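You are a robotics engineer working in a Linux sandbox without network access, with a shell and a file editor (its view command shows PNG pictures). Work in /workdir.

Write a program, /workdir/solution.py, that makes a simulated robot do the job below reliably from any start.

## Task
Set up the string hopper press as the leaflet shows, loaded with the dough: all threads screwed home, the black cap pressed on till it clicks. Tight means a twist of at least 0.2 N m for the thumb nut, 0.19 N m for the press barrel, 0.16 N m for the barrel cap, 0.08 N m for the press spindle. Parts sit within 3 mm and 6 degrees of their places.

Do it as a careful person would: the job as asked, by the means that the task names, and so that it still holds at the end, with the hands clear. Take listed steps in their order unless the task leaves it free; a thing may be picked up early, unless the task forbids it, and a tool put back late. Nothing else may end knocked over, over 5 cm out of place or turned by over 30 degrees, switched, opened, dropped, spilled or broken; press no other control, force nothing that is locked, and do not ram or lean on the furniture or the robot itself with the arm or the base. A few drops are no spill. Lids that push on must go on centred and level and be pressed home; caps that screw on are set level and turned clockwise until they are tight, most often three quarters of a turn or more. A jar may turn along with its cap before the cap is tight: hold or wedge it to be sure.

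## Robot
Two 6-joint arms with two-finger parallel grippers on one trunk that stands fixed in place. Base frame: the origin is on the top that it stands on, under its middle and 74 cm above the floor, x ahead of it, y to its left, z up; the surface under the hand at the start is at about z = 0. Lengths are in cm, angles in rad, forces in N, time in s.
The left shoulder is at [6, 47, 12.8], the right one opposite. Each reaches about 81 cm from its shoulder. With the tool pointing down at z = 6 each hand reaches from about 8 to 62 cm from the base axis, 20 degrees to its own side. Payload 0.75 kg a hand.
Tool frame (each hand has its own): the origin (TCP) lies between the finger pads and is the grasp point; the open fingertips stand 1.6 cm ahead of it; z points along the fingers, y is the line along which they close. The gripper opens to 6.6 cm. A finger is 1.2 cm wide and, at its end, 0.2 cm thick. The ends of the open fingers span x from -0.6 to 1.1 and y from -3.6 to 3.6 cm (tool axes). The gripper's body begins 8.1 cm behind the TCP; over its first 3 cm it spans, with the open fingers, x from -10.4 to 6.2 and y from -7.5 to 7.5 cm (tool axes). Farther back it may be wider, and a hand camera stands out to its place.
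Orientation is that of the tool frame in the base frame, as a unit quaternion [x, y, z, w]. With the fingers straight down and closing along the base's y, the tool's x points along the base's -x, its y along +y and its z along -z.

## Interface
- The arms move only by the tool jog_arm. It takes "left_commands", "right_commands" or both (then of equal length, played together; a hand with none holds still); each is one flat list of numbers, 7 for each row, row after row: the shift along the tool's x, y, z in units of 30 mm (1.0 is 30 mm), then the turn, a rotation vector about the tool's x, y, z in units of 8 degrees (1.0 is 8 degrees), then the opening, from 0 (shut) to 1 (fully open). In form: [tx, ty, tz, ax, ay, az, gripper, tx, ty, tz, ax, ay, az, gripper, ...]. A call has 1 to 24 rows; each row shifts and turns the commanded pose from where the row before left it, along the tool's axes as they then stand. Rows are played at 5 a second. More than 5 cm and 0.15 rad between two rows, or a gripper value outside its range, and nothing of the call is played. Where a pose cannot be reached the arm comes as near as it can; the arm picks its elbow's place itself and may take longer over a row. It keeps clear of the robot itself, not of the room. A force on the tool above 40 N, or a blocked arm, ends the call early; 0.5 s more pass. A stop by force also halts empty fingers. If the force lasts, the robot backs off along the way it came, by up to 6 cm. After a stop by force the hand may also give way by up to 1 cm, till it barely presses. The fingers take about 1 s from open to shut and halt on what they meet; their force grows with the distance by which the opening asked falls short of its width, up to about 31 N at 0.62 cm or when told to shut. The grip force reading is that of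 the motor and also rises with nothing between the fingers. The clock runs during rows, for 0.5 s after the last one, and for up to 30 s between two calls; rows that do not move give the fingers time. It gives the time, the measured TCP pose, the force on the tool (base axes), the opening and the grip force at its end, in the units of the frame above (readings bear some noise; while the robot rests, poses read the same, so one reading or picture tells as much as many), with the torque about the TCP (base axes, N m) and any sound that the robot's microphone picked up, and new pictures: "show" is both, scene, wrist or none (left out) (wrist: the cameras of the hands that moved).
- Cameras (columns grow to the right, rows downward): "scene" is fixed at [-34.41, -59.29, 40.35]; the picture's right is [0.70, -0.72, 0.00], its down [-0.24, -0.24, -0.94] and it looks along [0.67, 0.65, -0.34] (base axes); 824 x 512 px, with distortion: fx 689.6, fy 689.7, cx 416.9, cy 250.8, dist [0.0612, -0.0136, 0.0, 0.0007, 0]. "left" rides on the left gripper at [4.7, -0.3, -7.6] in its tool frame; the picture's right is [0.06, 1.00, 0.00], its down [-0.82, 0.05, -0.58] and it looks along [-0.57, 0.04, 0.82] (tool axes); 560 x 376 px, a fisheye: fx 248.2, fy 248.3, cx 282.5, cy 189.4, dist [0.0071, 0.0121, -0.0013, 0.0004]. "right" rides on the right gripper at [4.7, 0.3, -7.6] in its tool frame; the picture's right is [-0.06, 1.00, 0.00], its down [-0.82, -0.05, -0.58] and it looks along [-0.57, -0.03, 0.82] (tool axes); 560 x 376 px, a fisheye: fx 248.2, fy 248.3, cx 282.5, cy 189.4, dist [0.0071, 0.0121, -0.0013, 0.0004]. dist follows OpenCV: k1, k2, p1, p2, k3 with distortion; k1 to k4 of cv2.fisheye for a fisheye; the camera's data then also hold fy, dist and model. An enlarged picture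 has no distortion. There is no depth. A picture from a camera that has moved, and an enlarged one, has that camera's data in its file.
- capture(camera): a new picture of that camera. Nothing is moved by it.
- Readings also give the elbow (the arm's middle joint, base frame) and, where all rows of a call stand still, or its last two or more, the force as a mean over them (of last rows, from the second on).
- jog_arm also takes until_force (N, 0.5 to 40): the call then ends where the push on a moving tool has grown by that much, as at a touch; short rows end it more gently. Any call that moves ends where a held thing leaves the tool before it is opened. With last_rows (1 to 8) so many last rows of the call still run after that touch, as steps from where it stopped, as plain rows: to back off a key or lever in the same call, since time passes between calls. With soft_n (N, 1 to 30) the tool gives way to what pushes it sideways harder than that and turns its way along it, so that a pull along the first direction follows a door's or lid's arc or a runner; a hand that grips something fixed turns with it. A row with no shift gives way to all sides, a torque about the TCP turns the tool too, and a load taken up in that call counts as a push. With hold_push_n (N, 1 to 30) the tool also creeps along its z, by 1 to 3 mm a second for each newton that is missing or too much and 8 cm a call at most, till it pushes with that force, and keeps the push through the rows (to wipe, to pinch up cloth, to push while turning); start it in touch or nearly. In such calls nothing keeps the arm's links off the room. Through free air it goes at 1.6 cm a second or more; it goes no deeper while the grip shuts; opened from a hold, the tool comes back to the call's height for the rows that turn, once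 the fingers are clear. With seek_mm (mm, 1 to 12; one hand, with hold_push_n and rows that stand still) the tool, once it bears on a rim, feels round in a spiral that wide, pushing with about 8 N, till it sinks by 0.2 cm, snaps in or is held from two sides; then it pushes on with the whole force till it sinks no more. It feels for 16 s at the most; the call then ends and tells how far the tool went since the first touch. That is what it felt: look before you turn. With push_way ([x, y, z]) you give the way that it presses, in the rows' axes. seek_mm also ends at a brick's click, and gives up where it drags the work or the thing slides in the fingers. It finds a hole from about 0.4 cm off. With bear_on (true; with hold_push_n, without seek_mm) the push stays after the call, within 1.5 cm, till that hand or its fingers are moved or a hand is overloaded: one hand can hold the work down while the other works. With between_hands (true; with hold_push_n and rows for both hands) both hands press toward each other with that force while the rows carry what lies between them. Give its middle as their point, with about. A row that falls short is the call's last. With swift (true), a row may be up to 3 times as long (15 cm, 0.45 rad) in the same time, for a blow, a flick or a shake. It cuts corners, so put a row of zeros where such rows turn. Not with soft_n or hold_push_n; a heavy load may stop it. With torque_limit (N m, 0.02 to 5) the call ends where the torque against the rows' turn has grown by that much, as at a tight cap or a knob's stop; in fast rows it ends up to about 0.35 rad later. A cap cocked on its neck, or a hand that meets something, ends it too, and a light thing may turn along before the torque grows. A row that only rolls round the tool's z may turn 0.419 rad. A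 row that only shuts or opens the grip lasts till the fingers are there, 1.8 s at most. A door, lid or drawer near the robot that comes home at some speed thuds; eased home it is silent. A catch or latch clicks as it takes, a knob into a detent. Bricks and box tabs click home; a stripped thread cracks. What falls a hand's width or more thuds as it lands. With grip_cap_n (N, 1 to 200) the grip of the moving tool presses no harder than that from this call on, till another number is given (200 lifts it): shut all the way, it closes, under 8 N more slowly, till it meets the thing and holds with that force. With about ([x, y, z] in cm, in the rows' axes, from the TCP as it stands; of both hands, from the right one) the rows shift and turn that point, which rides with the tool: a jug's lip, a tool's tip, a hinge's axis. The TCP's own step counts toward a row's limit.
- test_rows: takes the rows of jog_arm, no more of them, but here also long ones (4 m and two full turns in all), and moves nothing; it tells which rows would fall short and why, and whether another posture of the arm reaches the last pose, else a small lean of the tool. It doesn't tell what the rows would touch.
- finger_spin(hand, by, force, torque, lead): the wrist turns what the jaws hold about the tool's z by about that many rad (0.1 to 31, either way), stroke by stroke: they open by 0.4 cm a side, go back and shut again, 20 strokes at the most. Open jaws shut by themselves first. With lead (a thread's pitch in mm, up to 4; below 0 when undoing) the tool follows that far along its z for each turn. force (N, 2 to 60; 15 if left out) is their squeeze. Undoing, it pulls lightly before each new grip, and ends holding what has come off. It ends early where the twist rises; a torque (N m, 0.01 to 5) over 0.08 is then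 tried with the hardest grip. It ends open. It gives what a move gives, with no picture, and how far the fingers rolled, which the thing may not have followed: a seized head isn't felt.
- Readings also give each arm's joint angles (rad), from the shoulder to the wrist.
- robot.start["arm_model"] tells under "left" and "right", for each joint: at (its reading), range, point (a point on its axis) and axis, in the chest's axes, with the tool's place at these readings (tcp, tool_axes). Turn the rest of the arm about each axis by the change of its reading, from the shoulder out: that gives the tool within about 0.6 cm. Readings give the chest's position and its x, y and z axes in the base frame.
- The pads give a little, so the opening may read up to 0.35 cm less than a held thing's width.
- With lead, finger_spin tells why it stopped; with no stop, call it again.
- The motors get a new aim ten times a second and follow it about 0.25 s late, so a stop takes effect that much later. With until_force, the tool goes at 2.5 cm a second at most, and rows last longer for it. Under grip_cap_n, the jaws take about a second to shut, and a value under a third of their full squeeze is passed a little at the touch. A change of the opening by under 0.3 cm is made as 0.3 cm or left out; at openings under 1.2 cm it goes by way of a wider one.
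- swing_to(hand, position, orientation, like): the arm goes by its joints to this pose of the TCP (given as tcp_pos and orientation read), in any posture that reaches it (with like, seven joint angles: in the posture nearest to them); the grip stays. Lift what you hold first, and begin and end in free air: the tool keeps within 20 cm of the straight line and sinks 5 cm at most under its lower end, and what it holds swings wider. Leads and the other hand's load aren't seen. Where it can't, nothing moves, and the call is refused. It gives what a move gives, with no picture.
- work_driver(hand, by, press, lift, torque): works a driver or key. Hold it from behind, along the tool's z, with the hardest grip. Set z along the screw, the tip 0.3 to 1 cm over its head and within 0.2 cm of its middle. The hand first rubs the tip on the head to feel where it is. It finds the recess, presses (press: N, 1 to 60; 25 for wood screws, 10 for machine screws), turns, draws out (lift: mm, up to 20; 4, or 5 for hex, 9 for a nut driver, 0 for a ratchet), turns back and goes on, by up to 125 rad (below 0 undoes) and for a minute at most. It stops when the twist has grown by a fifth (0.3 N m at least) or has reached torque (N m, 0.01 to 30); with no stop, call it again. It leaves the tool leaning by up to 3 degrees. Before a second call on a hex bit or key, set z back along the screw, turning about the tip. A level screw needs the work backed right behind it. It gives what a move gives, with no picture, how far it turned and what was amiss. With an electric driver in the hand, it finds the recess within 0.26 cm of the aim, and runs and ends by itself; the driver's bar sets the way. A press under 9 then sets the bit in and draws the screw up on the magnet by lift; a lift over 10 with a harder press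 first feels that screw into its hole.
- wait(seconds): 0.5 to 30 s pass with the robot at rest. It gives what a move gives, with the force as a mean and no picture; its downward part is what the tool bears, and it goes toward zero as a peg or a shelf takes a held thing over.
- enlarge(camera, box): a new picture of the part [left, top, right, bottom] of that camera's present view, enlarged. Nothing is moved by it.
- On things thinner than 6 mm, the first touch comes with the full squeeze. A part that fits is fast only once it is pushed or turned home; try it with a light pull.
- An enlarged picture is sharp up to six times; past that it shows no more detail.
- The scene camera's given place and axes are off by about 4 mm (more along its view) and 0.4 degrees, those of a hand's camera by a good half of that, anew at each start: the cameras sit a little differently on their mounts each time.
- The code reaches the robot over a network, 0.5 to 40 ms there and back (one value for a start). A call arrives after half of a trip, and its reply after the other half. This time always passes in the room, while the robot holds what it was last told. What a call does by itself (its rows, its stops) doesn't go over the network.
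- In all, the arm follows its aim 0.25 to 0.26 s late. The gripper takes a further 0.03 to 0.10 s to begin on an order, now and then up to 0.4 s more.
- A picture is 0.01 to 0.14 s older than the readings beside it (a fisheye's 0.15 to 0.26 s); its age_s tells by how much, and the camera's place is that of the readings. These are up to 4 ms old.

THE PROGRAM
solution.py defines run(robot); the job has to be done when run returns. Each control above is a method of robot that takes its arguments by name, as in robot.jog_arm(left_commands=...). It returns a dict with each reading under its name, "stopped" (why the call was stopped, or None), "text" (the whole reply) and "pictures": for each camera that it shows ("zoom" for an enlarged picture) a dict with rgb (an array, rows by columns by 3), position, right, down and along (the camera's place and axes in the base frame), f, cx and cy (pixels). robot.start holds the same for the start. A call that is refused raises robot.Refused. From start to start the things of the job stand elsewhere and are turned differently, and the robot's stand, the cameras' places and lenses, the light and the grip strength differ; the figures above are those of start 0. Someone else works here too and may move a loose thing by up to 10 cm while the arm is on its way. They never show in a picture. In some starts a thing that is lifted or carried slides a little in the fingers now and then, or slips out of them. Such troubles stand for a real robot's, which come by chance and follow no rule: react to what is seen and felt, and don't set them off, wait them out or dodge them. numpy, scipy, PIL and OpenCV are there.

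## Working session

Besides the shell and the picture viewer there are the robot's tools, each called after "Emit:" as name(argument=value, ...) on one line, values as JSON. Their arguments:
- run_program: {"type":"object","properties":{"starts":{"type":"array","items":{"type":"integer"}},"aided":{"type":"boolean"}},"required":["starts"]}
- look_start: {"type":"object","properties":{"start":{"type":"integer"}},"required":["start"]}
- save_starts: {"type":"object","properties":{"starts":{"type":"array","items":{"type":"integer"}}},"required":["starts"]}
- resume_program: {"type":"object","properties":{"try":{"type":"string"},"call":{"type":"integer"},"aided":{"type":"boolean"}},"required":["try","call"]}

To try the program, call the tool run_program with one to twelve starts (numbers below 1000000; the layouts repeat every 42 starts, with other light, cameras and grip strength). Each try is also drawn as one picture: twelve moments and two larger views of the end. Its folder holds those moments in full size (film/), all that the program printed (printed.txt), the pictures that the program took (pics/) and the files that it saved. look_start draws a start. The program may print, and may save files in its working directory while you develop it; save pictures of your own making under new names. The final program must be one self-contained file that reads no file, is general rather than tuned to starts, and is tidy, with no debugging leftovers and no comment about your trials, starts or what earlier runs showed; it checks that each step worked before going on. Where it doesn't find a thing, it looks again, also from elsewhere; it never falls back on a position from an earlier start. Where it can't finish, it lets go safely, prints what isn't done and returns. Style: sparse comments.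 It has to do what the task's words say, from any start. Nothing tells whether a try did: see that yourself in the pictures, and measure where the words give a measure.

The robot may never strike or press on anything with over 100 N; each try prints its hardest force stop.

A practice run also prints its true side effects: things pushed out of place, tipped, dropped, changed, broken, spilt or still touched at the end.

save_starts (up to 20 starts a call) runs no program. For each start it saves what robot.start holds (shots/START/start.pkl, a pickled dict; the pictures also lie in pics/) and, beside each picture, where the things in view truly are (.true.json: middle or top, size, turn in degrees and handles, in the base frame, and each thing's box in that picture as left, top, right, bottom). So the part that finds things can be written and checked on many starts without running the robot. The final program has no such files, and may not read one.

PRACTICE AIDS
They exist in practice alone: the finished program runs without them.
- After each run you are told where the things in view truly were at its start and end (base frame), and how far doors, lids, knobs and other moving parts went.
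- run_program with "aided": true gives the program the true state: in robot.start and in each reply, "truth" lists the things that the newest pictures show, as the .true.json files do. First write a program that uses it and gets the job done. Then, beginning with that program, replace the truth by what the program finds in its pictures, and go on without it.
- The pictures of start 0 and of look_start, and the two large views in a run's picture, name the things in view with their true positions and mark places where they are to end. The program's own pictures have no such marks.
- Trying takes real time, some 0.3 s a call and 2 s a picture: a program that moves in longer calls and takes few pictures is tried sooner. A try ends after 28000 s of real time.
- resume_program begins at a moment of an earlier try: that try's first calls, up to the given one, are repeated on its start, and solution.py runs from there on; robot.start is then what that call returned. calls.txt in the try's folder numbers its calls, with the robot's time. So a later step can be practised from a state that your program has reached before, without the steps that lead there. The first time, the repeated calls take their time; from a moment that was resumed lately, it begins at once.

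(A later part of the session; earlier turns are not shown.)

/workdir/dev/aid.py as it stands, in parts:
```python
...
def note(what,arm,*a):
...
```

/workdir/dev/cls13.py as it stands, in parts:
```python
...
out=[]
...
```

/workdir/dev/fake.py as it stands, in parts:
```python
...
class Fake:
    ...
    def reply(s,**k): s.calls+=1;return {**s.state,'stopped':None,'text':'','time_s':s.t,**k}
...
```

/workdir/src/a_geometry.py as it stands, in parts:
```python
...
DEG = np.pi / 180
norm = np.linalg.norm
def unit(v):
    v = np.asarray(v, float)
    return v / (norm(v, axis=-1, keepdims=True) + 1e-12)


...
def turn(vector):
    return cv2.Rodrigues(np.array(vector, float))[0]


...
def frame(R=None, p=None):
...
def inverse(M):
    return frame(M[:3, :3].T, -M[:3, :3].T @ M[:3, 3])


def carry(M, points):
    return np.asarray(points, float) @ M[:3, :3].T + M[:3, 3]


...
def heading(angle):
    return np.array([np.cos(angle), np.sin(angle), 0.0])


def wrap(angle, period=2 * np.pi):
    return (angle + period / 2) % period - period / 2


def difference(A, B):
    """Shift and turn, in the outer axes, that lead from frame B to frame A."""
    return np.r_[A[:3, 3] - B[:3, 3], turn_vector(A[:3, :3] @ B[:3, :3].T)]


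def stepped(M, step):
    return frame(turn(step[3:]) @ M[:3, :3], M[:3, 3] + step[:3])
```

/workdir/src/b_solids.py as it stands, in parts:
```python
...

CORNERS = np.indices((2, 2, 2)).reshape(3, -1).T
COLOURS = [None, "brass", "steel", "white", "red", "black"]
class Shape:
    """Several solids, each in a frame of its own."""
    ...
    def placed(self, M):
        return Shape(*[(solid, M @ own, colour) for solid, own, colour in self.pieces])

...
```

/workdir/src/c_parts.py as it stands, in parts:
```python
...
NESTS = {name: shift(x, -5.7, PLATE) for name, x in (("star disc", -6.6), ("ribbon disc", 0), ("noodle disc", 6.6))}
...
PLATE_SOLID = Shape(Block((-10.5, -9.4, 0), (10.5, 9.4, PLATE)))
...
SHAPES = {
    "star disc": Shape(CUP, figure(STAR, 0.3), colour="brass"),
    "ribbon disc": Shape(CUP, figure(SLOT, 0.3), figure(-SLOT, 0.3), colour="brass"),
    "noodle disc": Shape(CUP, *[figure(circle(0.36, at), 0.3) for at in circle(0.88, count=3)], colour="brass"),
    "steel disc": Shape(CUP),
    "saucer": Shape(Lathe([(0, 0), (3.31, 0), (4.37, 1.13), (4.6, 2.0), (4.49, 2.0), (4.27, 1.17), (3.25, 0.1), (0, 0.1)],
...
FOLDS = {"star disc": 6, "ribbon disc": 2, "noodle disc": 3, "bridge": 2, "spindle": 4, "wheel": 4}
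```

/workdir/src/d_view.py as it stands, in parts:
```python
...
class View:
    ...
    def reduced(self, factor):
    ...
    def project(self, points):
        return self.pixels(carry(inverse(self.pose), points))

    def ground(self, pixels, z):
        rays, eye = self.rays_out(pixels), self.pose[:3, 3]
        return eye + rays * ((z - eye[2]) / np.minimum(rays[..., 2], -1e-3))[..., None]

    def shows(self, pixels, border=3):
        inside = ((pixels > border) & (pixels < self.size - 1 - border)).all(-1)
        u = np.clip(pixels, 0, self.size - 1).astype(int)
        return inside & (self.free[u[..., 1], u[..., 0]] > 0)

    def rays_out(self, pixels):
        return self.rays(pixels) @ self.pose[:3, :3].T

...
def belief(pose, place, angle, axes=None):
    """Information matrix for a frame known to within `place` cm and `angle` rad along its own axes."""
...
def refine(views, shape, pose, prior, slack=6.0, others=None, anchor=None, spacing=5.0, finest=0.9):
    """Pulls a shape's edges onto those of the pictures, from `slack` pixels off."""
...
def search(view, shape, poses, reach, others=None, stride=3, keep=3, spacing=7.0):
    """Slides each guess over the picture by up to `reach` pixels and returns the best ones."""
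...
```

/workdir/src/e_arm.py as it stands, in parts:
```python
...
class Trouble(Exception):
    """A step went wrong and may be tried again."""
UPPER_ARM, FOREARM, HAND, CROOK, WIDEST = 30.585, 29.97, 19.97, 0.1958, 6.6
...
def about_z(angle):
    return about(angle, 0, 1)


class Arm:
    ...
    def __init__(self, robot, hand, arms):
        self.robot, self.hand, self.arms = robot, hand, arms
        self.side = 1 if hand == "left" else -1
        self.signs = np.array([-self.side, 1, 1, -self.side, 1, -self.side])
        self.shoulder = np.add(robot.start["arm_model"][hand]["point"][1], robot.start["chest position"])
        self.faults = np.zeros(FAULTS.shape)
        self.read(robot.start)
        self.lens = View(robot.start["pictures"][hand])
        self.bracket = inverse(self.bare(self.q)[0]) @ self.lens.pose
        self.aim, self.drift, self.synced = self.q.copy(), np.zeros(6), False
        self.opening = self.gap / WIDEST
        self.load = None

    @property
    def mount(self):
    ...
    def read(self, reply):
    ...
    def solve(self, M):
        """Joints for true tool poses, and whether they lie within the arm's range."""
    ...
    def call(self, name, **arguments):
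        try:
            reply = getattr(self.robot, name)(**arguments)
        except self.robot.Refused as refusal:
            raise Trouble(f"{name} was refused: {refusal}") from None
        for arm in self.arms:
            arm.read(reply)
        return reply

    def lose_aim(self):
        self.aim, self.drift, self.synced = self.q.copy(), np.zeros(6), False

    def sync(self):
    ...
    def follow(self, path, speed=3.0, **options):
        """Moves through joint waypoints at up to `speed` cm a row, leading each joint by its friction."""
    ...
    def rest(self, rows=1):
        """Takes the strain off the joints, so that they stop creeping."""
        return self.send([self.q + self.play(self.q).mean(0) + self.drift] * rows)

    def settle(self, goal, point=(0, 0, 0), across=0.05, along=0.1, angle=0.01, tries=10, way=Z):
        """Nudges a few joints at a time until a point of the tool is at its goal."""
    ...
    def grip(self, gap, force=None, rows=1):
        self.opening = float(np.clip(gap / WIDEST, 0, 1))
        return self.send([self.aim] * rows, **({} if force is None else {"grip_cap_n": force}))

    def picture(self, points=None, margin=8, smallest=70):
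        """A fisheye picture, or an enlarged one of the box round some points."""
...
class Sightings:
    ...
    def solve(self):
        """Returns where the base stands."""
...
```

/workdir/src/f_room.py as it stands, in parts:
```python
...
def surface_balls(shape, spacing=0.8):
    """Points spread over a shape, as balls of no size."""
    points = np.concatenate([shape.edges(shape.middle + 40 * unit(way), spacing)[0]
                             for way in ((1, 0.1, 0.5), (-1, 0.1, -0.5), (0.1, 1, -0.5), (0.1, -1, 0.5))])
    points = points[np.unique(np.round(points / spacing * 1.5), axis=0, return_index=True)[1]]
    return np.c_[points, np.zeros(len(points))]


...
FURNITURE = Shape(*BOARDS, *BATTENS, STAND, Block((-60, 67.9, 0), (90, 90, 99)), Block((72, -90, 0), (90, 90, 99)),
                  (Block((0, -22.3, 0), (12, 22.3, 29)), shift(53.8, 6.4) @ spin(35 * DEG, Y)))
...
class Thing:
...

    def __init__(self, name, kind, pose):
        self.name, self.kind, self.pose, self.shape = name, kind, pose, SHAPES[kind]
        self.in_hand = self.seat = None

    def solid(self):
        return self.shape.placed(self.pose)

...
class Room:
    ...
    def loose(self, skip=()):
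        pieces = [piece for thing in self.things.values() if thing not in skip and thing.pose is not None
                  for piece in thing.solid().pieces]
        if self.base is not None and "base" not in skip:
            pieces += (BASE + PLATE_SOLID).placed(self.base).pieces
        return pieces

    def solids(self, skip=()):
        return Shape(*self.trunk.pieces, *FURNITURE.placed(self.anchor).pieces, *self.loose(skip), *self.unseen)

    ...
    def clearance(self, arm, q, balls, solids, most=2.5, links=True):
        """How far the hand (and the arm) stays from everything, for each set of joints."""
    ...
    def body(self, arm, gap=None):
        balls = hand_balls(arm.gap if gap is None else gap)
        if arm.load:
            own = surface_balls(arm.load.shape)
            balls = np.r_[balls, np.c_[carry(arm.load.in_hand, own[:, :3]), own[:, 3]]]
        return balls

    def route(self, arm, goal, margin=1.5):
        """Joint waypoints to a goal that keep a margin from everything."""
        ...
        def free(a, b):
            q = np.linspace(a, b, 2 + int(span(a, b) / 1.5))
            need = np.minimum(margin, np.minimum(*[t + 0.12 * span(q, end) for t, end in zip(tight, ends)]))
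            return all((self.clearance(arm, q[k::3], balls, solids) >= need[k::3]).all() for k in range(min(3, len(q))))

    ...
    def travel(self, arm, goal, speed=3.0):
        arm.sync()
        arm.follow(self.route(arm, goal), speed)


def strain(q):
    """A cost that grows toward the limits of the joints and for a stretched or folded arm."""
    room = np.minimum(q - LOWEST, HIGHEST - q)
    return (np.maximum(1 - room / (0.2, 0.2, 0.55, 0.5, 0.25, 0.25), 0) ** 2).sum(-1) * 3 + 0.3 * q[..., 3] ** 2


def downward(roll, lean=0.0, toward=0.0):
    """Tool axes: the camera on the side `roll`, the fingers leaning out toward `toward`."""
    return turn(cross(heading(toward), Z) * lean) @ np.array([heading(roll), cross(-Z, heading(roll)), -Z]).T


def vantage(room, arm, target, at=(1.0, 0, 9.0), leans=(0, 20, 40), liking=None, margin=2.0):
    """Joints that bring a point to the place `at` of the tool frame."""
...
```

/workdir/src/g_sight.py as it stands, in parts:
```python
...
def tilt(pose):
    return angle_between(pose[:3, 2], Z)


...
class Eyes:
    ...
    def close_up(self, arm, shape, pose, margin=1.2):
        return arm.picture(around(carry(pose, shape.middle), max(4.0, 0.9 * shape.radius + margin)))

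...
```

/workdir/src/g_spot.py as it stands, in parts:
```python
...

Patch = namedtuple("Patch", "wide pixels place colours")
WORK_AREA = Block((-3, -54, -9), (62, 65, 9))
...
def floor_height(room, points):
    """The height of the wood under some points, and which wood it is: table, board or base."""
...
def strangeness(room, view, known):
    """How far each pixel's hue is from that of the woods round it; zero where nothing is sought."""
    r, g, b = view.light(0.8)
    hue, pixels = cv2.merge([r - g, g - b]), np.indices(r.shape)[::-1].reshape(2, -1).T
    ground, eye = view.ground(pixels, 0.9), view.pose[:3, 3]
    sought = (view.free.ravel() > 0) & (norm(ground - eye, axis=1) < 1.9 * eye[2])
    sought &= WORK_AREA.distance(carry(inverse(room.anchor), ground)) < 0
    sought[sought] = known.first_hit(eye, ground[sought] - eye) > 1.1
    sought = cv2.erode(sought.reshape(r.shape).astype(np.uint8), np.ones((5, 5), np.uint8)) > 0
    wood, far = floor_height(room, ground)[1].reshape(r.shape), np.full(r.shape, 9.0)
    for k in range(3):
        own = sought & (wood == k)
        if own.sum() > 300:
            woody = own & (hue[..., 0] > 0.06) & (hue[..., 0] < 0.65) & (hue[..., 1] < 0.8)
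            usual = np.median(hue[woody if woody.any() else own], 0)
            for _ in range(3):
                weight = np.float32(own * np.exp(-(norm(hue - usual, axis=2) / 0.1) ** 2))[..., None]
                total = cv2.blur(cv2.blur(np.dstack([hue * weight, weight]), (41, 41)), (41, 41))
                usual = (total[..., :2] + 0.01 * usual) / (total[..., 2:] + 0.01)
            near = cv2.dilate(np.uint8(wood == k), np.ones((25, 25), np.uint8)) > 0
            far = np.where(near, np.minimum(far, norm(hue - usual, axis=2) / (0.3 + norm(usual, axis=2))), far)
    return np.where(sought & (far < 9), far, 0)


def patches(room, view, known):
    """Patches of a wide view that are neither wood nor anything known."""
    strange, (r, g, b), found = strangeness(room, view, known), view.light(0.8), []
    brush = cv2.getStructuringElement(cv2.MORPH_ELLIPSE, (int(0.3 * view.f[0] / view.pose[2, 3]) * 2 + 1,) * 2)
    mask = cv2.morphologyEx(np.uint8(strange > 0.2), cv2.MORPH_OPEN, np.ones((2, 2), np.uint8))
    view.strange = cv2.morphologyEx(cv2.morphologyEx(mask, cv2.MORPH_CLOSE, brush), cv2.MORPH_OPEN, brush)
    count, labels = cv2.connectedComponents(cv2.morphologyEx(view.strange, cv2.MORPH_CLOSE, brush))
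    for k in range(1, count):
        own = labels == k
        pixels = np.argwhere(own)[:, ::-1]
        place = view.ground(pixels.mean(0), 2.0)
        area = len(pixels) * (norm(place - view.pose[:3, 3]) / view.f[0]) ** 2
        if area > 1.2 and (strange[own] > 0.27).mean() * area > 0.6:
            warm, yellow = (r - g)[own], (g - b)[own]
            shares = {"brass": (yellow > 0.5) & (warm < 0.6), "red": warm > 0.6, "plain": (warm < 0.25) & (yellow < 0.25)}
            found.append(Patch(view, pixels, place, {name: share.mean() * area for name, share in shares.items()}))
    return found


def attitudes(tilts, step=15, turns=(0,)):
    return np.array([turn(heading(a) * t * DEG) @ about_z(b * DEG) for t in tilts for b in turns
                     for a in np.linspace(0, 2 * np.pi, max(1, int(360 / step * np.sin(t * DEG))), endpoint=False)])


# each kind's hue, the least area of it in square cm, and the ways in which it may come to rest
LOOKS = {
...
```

```bash
cd /workdir && python - <<'E'
p='src/g_spot.py';s=open(p).read()
s=s.replace('''Patch = namedtuple("Patch", "wide pixels place colours")''','''Patch = namedtuple("Patch", "wide pixels place colours whole")''')
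s=s.replace('''    sought = (view.free.ravel() > 0) & (norm(ground - eye, axis=1) < 1.9 * eye[2])
''','''    sought = (view.free.ravel() > 0) & (norm(ground - eye, axis=1) < 2.0 * eye[2]) & view.shows(pixels, 0)
    view.inner = cv2.erode(np.uint8(sought.reshape(r.shape)), np.ones((9, 9), np.uint8)) > 0
''')
s=s.replace('''            found.append(Patch(view, pixels, place, {name: share.mean() * area for name, share in shares.items()}))''','''            found.append(Patch(view, pixels, place, {name: share.mean() * area for name, share in shares.items()},
                               view.inner[own].all()))''')
s=s[:s.index('# each kind\'s hue')]+'''# each kind's hue and the least area of it (square cm), its tilts at rest on level ground, and its other likely tilts
Look = namedtuple("Look", "hue least resting leaning step")
LOOKS = {
    **{name: Look("brass", 0.5, [0], [14, 28], 18) for name in NESTS},
    "steel disc": Look("plain", 2, [0, 180], [12, 24, 36], 15), "saucer": Look("plain", 8, [0, 180], [8, 16], 10),
    "bridge": Look("brass", 8, [0], [], 6), "nut": Look("brass", 0.3, [0, 90, 180], [15, 32, 50, 70, 110, 160], 18),
    "dough": Look("plain", 2, [0, 90], [15, 45, 60, 75], 15), "barrel": Look("brass", 8, [0, 93.6, 180], [12, 72, 84, 104], 12),
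    "piston": Look("brass", 0.3, [0, 90, 129], [14, 28, 42], 15), "cap": Look("brass", 0.8, [0, 90, 134, 180], [12, 24], 15),
    "spindle": Look("brass", 0.8, [80.5], [60, 70, 92, 104], 9), "wheel": Look("red", 4, [0, 180], [14], 15),
    "black cap": Look("plain", 0.5, [0, 90, 180], [18, 35, 55, 72, 110], 20),
}
OUTLINES = {kind: surface_balls(shape, 0.5)[:, :3] for kind, shape in SHAPES.items()}


def attitudes(kind, tilts):
    step = LOOKS[kind].step
    turns = np.arange(0, 360 / FOLDS[kind], min(step, 15)) if kind in FOLDS and kind != "spindle" else [0]
    return [turn(heading(a) * t * DEG) @ about_z(b * DEG) for t in tilts for b in turns
            for a in np.linspace(0, 2 * np.pi, max(1, int(360 / step * np.sin(t * DEG))), endpoint=False)]


def oddness(room, kind, pose):
    """How unlikely it is that a part lies like this."""
    slant = min(tilt(pose), np.pi - tilt(pose)) / DEG if kind == "dough" else tilt(pose) / DEG
    middle = carry(pose, SHAPES[kind].middle)
    ledge = np.ptp(floor_height(room, middle + 1.2 * (carry(pose, OUTLINES[kind]) - middle))[0]) > 0
    leaning = abs(np.subtract(LOOKS[kind].resting, slant)).min() > 3
    return leaning * (0.02 if ledge else 0.12) + 0.15 * (slant > 115 or slant > 60 and kind in ("piston", "cap"))


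def worth(fit):
    return (fit.score - 0.1) * (min(fit.count, 400) / 200) ** 0.3


def at_scale(view, point, scale):
    """The view made smaller, to no less than `scale` pixels a cm at a point."""
    return view.reduced(max(1, int(view.f[0] / norm(point - view.pose[:3, 3]) / scale)))


def proposals(views, kind, place, reach, accept=lambda R: True):
    """Fits of a kind of part in all its likely attitudes; `place` gives its middle for each of them."""
    shape, look, found = SHAPES[kind], LOOKS[kind], []
    for tilts, give in ((look.resting, 0.01), (look.leaning, 0.15)):
        guesses = [frame(R, place(R) - R @ shape.middle) for R in attitudes(kind, tilts) if accept(R)]
        for view in views if guesses else []:
            middle = carry(guesses[0], shape.middle)
            small = at_scale(view, middle, max(34 / shape.radius, 6))
            pixels = reach * small.f[0] / norm(middle - view.pose[:3, 3])
            for start, guess in search(small, shape, guesses, pixels, None, 2, 3, 4.0):
                found.append(refine([at_scale(v, middle, 20) for v in views], shape, start.pose,
                                    belief(guess, (3, 3, 0.4), (give, give, 0.15), np.eye(3)), 4.0, None, guess, 4.0))
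    return found


def covered(patch, shape, pose):
    """The share of a shape's image that is not wood, and the pixels of the patch that this image covers."""
    wide = patch.wide
    corners = wide.project(carry(pose, shape.corners))
    grid = np.stack(np.meshgrid(*np.linspace(corners.min(0), corners.max(0), 28).T), -1).reshape(-1, 2)
    grid = grid[wide.shows(grid)].round().astype(int)
    rays = wide.rays_out(np.r_[grid, patch.pixels[::len(patch.pixels) // 300 + 1]]) @ pose[:3, :3]
    hit = np.isfinite(shape.first_hit(carry(inverse(pose), wide.pose[:3, 3]), rays))
    inside = grid[hit[:len(grid)]]
    return wide.strange[inside[:, 1], inside[:, 0]].sum() / (len(inside) + 1), hit[len(grid):]


def candidates(room, patch, view, kinds):
    """The few parts and poses that look most like one patch."""
    floor, middle, found = floor_height(room, patch.place)[0][0], patch.pixels.mean(0), []
    spread = norm(patch.wide.ground(patch.pixels, 2.0) - patch.place, axis=1).max()
    for kind in kinds:
        shape, own = SHAPES[kind], []
        if patch.colours[LOOKS[kind].hue] >= LOOKS[kind].least:
            place = lambda R: patch.wide.ground(middle, floor + 0.1 - ((OUTLINES[kind] - shape.middle) @ R[2]).min())
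            for fit in proposals([view], kind, place, max(1.2, spread - 0.5 * shape.radius)):
                filled, claim = covered(patch, shape, fit.pose)
                own.append((worth(fit) + 0.5 * (filled + claim.mean()) - oddness(room, kind, fit.pose), kind, fit.pose))
        found += sorted(own, key=lambda c: -c[0])[:2]
    return sorted(found, key=lambda c: -c[0])[:6]


def identify(room, looks, kinds):
    """Weighs each candidate against all close-ups of its place; returns the kinds and poses that explain them best."""
    weighed = []
    for value, kind, pose in [c for look in looks for c in candidates(room, *look, sorted(set(kinds)))]:
        shape, values, claims, poses = SHAPES[kind], [], {}, []
        middle = carry(pose, shape.middle)
        for k, (patch, view) in enumerate(looks if value > 0.7 else []):
            if norm(patch.place - middle) < 9 and view.shows(view.project(middle)) and covered(patch, shape, pose)[1].any():
                fit = refine([at_scale(view, middle, 20)], shape, pose, belief(pose, 0.25, 0.02), 7.0, spacing=4.0)
                filled, claims[k] = covered(patch, shape, fit.pose)
                values.append(worth(fit) + 0.5 * (filled + claims[k].mean()))
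                poses.append(difference(fit.pose, pose))
        if values:
            value = (np.mean(values) + np.median(values)) / 2 - 0.08 / len(values) - oddness(room, kind, pose)
            weighed.append((value, kind, stepped(pose, np.mean(poses, 0)), claims))
    wanted, taken, found = list(kinds), {}, []
    for value, kind, pose, claims in sorted(weighed, key=lambda c: -c[0]):
        shared = np.mean([(claim & taken.get(k, False)).sum() / (claim.sum() + 1) for k, claim in claims.items()])
        if kind in wanted and value > 0.95 and shared < 0.4:
            wanted.remove(kind)
            taken.update({k: claim | taken.get(k, False) for k, claim in claims.items()})
            found.append((kind, pose, value))
    return found


class Finder:
    STATIONS = [(17, 22), (37, 33), (22, -19), (39, -27), (36, 3), (14, 33), (30, -38), (30, 46), (46, -10), (15, -5)]

    def __init__(self, room, eyes):
        self.room, self.eyes = room, eyes

    def rolled(self, arm, q, rolls):
        """Goes to the same place with the wrist rolled to each angle in turn, where there is room."""
        room = self.room
        for roll in rolls:
            joints = np.r_[q[:5], roll]
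            if room.clearance(arm, joints, room.body(arm), room.solids())[0] > 1.2:
                room.travel(arm, joints)
                arm.rest()
                yield roll

    def over(self, point, height):
        """The nearer free arm that can look down on a point, and its joints."""
        for arm in sorted(self.room.arms, key=lambda arm: norm(arm.shoulder - point - self.room.anchor[:3, 3] * -0.5)):
            if not arm.load:
                self.room.make_way(arm)
                arm.grip(WIDEST)
                q = vantage(self.room, arm, point, (0, 0, height), (0, 15, 30, 45))
                if q is not None:
                    return arm, q
        return None, None

    def scan(self, place, height, looks):
        """Looks round from over a place and takes a close-up of each patch that is not known."""
        room, first = self.room, len(looks)
        arm, q = self.over(np.r_[place[:2], 0], height)
        known = Shape(*room.trunk.pieces, *Shape(*FURNITURE.pieces[5:]).placed(room.anchor).pieces,
                      *[piece for piece in room.loose() if piece[0] is not PLATE_SOLID.pieces[0][0]])
        for _ in self.rolled(arm, q, np.array([2.1, 0, -2.1]) * np.sign(arm.q[5])) if arm else []:
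            wide = arm.picture()
            for patch in patches(room, wide, known):
                near = [k for k, (old, _) in enumerate(looks) if norm(old.place - patch.place) < 3]
                poor = [k for k in near if not looks[k][0].whole]
                fresh = not near or patch.whole and len(near) - len(poor) < 3 and all(k in poor for k in near if k >= first)
                if fresh and norm(patch.place - wide.pose[:3, 3]) < 1.55 * wide.pose[2, 3]:
                    rim = wide.ground(cv2.convexHull(np.int32(patch.pixels))[:, 0], 2.0)
                    looks.append((patch, arm.picture(rim, 14)))

    def name(self, looks, things):
        whole = [look for look in looks if look[0].whole
                 or not any(other.whole and norm(other.place - look[0].place) < 4 for other, _ in looks)]
        found = identify(self.room, whole, [thing.kind for thing in things])
        note("found", self.room.arms[0], found, whole)
        for kind, pose, _ in found:
            next(thing for thing in things if thing.kind == kind and thing.pose is None).pose = pose
        return [look[0].place for look in whole
                if all(norm(carry(pose, SHAPES[kind].middle) - look[0].place) > SHAPES[kind].radius * 0.5 for kind, pose, _ in found)]

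    def lost(self):
        return [thing for thing in self.room.things.values()
                if thing.pose is None and all(arm.load is not thing for arm in self.room.arms)]

    def survey(self):
        """Finds all loose parts anew; where one is missing, looks again from elsewhere."""
        for thing in self.room.things.values():
            thing.pose = None if thing.seat is None else thing.pose
        stations = carry(self.room.anchor, np.c_[self.STATIONS, np.zeros(len(self.STATIONS))])
        for places, height in ((stations[:4], 26), (stations[4:7], 22), (stations[7:], 24)):
            looks = []
            for place in places if self.lost() else []:
                self.scan(place, height, looks)
            odd, looks = self.name(looks, self.lost()), []
            for k, place in enumerate(odd if self.lost() else []):
                if all(norm(place - other) > 12 for other in odd[:k]):
                    self.scan(place, 18, looks)
            self.name(looks, self.lost())
        self.room.make_way(None)

    def look_for(self, thing):
        """Searches round the place where a part last was, and then everywhere."""
        thing.pose = thing.seat = None
        for offsets, height in (([(-5, -3), (6, 4)], 20), ([(8, -9), (-6, 10)], 26)):
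            looks = []
            for offset in offsets:
                self.scan(thing.last[:2] + offset, height, looks)
            self.name(looks, [thing])
            if thing.pose is not None:
                return self.room.make_way(None)
        self.survey()
        if thing.pose is None:
            raise Trouble(f"the {thing.name} is nowhere to be seen")

    def study(self, thing):
        """Measures from two sides how a part lies."""
        middle, axis = thing.middle(), thing.pose[:3, 2]
        arm, q = self.over(middle, 4 + 1.3 * thing.shape.radius)
        rolls = [q[5], wrap(q[5] + np.pi) * 0.93] if arm else []
        views = [self.eyes.close_up(arm, thing.shape, thing.pose, 1.5) for _ in self.rolled(arm, q, rolls)]
        fits = proposals(views, thing.kind, lambda R: middle, 1.2, lambda R: abs(R[:, 2] @ axis) > 0.6)
        if fits:
            fit = max(fits, key=lambda fit: worth(fit) - oddness(self.room, thing.kind, fit.pose))
            note("study " + thing.name, arm, fit, thing.pose, at_scale(views[0], middle, 20), thing.shape)
            if fit.score < thing.proof():
                raise Trouble(f"the {thing.name} is not where it was")
            thing.pose = fit.pose
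        self.room.make_way(None)
'''
s=s.replace('''def attitudes(tilts, step=15, turns=(0,)):
    return np.array([turn(heading(a) * t * DEG) @ about_z(b * DEG) for t in tilts for b in turns
                     for a in np.linspace(0, 2 * np.pi, max(1, int(360 / step * np.sin(t * DEG))), endpoint=False)])


''','')
s=s.replace("norm(arm.shoulder - point - self.room.anchor[:3, 3] * -0.5)","norm(arm.shoulder - point)")
open(p,'w').write(s)

p='src/f_room.py';s=open(p).read()
s=s.replace('''    def __init__(self, name, kind, pose):
        self.name, self.kind, self.pose, self.shape = name, kind, pose, SHAPES[kind]
        self.in_hand = self.seat = None
''','''    def __init__(self, name, kind, pose=None):
        self.name, self.kind, self.pose, self.shape = name, kind, pose, SHAPES[kind]
        self.in_hand = self.seat = None
        self.last, self.searches, self.turns = np.array([30.0, 0, 0]), 0, 0.0

    def proof(self):
        """The score that a fit must reach; less once a search has borne the place out."""
        return max(0.4 - 0.08 * self.searches, 0.22)
''')
s=s.replace('''        arm.follow(self.route(arm, goal), speed)
''','''        arm.follow(self.route(arm, goal), speed)

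    def make_way(self, worker):
        """Parks the other arms, high over their own sides."""
        for arm in self.arms:
            q = arm.solve(frame(downward(np.pi), (40, arm.side * 40, 27)))[0]
            if arm is not worker and abs(arm.q - q).max() > 0.1:
                self.travel(arm, q)
''')
open(p,'w').write(s)

p='src/b_solids.py';s=open(p).read()
s=s.replace('''CORNERS = np.indices''','''class Squashed:
    """A solid made thinner by a factor along one direction."""

    def __init__(self, solid, way, factor):
        self.solid, self.low, self.high = solid, solid.low, solid.high
        self.squash, self.stretch = (np.eye(3) + (k - 1) * np.outer(way, way) for k in (factor, 1 / factor))

    def edges(self, eye, step):
        p, t, n, tag = self.solid.edges(eye @ self.stretch, step)
        return p @ self.squash, unit(t @ self.squash), unit(n @ self.stretch), tag

    def first_hit(self, eye, rays):
        return self.solid.first_hit(eye @ self.stretch, rays @ self.stretch)


CORNERS = np.indices''')
open(p,'w').write(s)

p='src/e_arm.py';s=open(p).read()
s=s.replace('''        self.load = None

''','''        self.load, self.clicked = None, False

''',1)
s=s.replace('''            arm.read(reply)
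        return reply
''','''            arm.read(reply)
        self.clicked |= any(line.startswith("heard") and ("snap" in line or "click" in line)
                            for line in reply["text"].split("\\n"))
        return reply
''')
open(p,'w').write(s)
E
python - <<'E'
import numpy as np,re
for s in (3,13,8):
    L=[l.split() for l in open(f'/workdir/runs/022_start{s}/settle.txt')]
    n=np.array([int(l[3]) for l in L]);ok=np.array([l[2]=='True' for l in L]);print(s,len(n),n.sum(),np.bincount(n),(~ok).sum())
E
grep -E " (False|True) (8|9|10) " runs/022_start*/settle.txt | cut -d: -f2 | cut -c1-150 | head -12
```

```text
3 49 118 [14 10  8  5  4  1  1  3  0  1  2] 1
13 50 127 [16  5 10  5  4  3  3  0  1  0  3] 0
8 25 54 [8 3 6 2 2 3 0 0 0 0 1] 0
126 l True 10 [ 0.1   0.02 -0.34] [0.5 0.3 0. ] -> [0.04 0.06 0.04] [0.2 0.4 0. ] (0.05, 0.15, 0.012)
440 r True 10 [0.09 0.25 0.05] [ 1.1 -0.2  0. ] -> [-0.02  0.    0.01] [ 0.1 -0.  -0.1] (0.06, 0.15, 0.015)
462 r True 10 [0.13 0.22 0.32] [ 0.9 -0.2  0. ] -> [ 0.04 -0.04  0.2 ] [ 0.1  0.1 -0.1] (0.06, 0.15, 0.015)
687 r True 8 [ 0.01  0.07 -0.18] [-0.1 -0.2 -0.1] -> [-0.03  0.   -0.04] [-0.2 -0.3  0.2] (0.05, 0.15, 0.012)
125 l False 10 [-0.02  0.08 -0.43] [ 0.5  0.2 -0.2] -> [-0.08  0.09 -0.11] [0.2 0.2 0.1] (0.05, 0.15, 0.012)
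429 r True 9 [ 0.05 -0.04  0.04] [ 0.9  0.3 -0. ] -> [ 0.01 -0.04 -0.05] [ 0.   0.3 -0.1] (0.06, 0.15, 0.015)
530 r True 10 [-0.06  0.03 -0.27] [-0.3 -0.1  0.4] -> [-0.02 -0.03  0.06] [ 0.2  0.  -0.2] (0.05, 0.15, 0.012)
121 l True 10 [-0.07  0.06 -0.44] [ 0.5  0.  -0.1] -> [ 0.06 -0.01 -0.05] [-0.2 -0.1 -0. ] (0.05, 0.15, 0.012)
```

```bash
cd /workdir && wc -l src/*.py dev/*.py
```

```text
    96 src/a_geometry.py
   192 src/b_solids.py
    69 src/c_parts.py
   239 src/d_view.py
   344 src/e_arm.py
   205 src/f_room.py
   122 src/g_sight.py
   299 src/g_spot.py
   241 src/h_hands.py
   120 src/i_base.py
   162 src/j_job.py
    55 dev/aid.py
    46 dev/armfit.py
    43 dev/basic.py
    17 dev/bias.py
    47 dev/bundle.py
    19 dev/cls13.py
    35 dev/d13.py
    22 dev/data.py
    34 dev/dims.py
     7 dev/dry.py
    23 dev/drypatch.py
    25 dev/fake.py
    15 dev/fing.py
    43 dev/fingfit.py
    65 dev/geo.py
    28 dev/lib.py
    41 dev/m_data.py
     6 dev/m_mech.py
    14 dev/m_nut.py
    21 dev/m_self.py
    85 dev/mech.py
    12 dev/mont.py
    35 dev/parts13.py
    17 dev/pnp13.py
    20 dev/self15.py
     8 dev/showp.py
  2872 total
```

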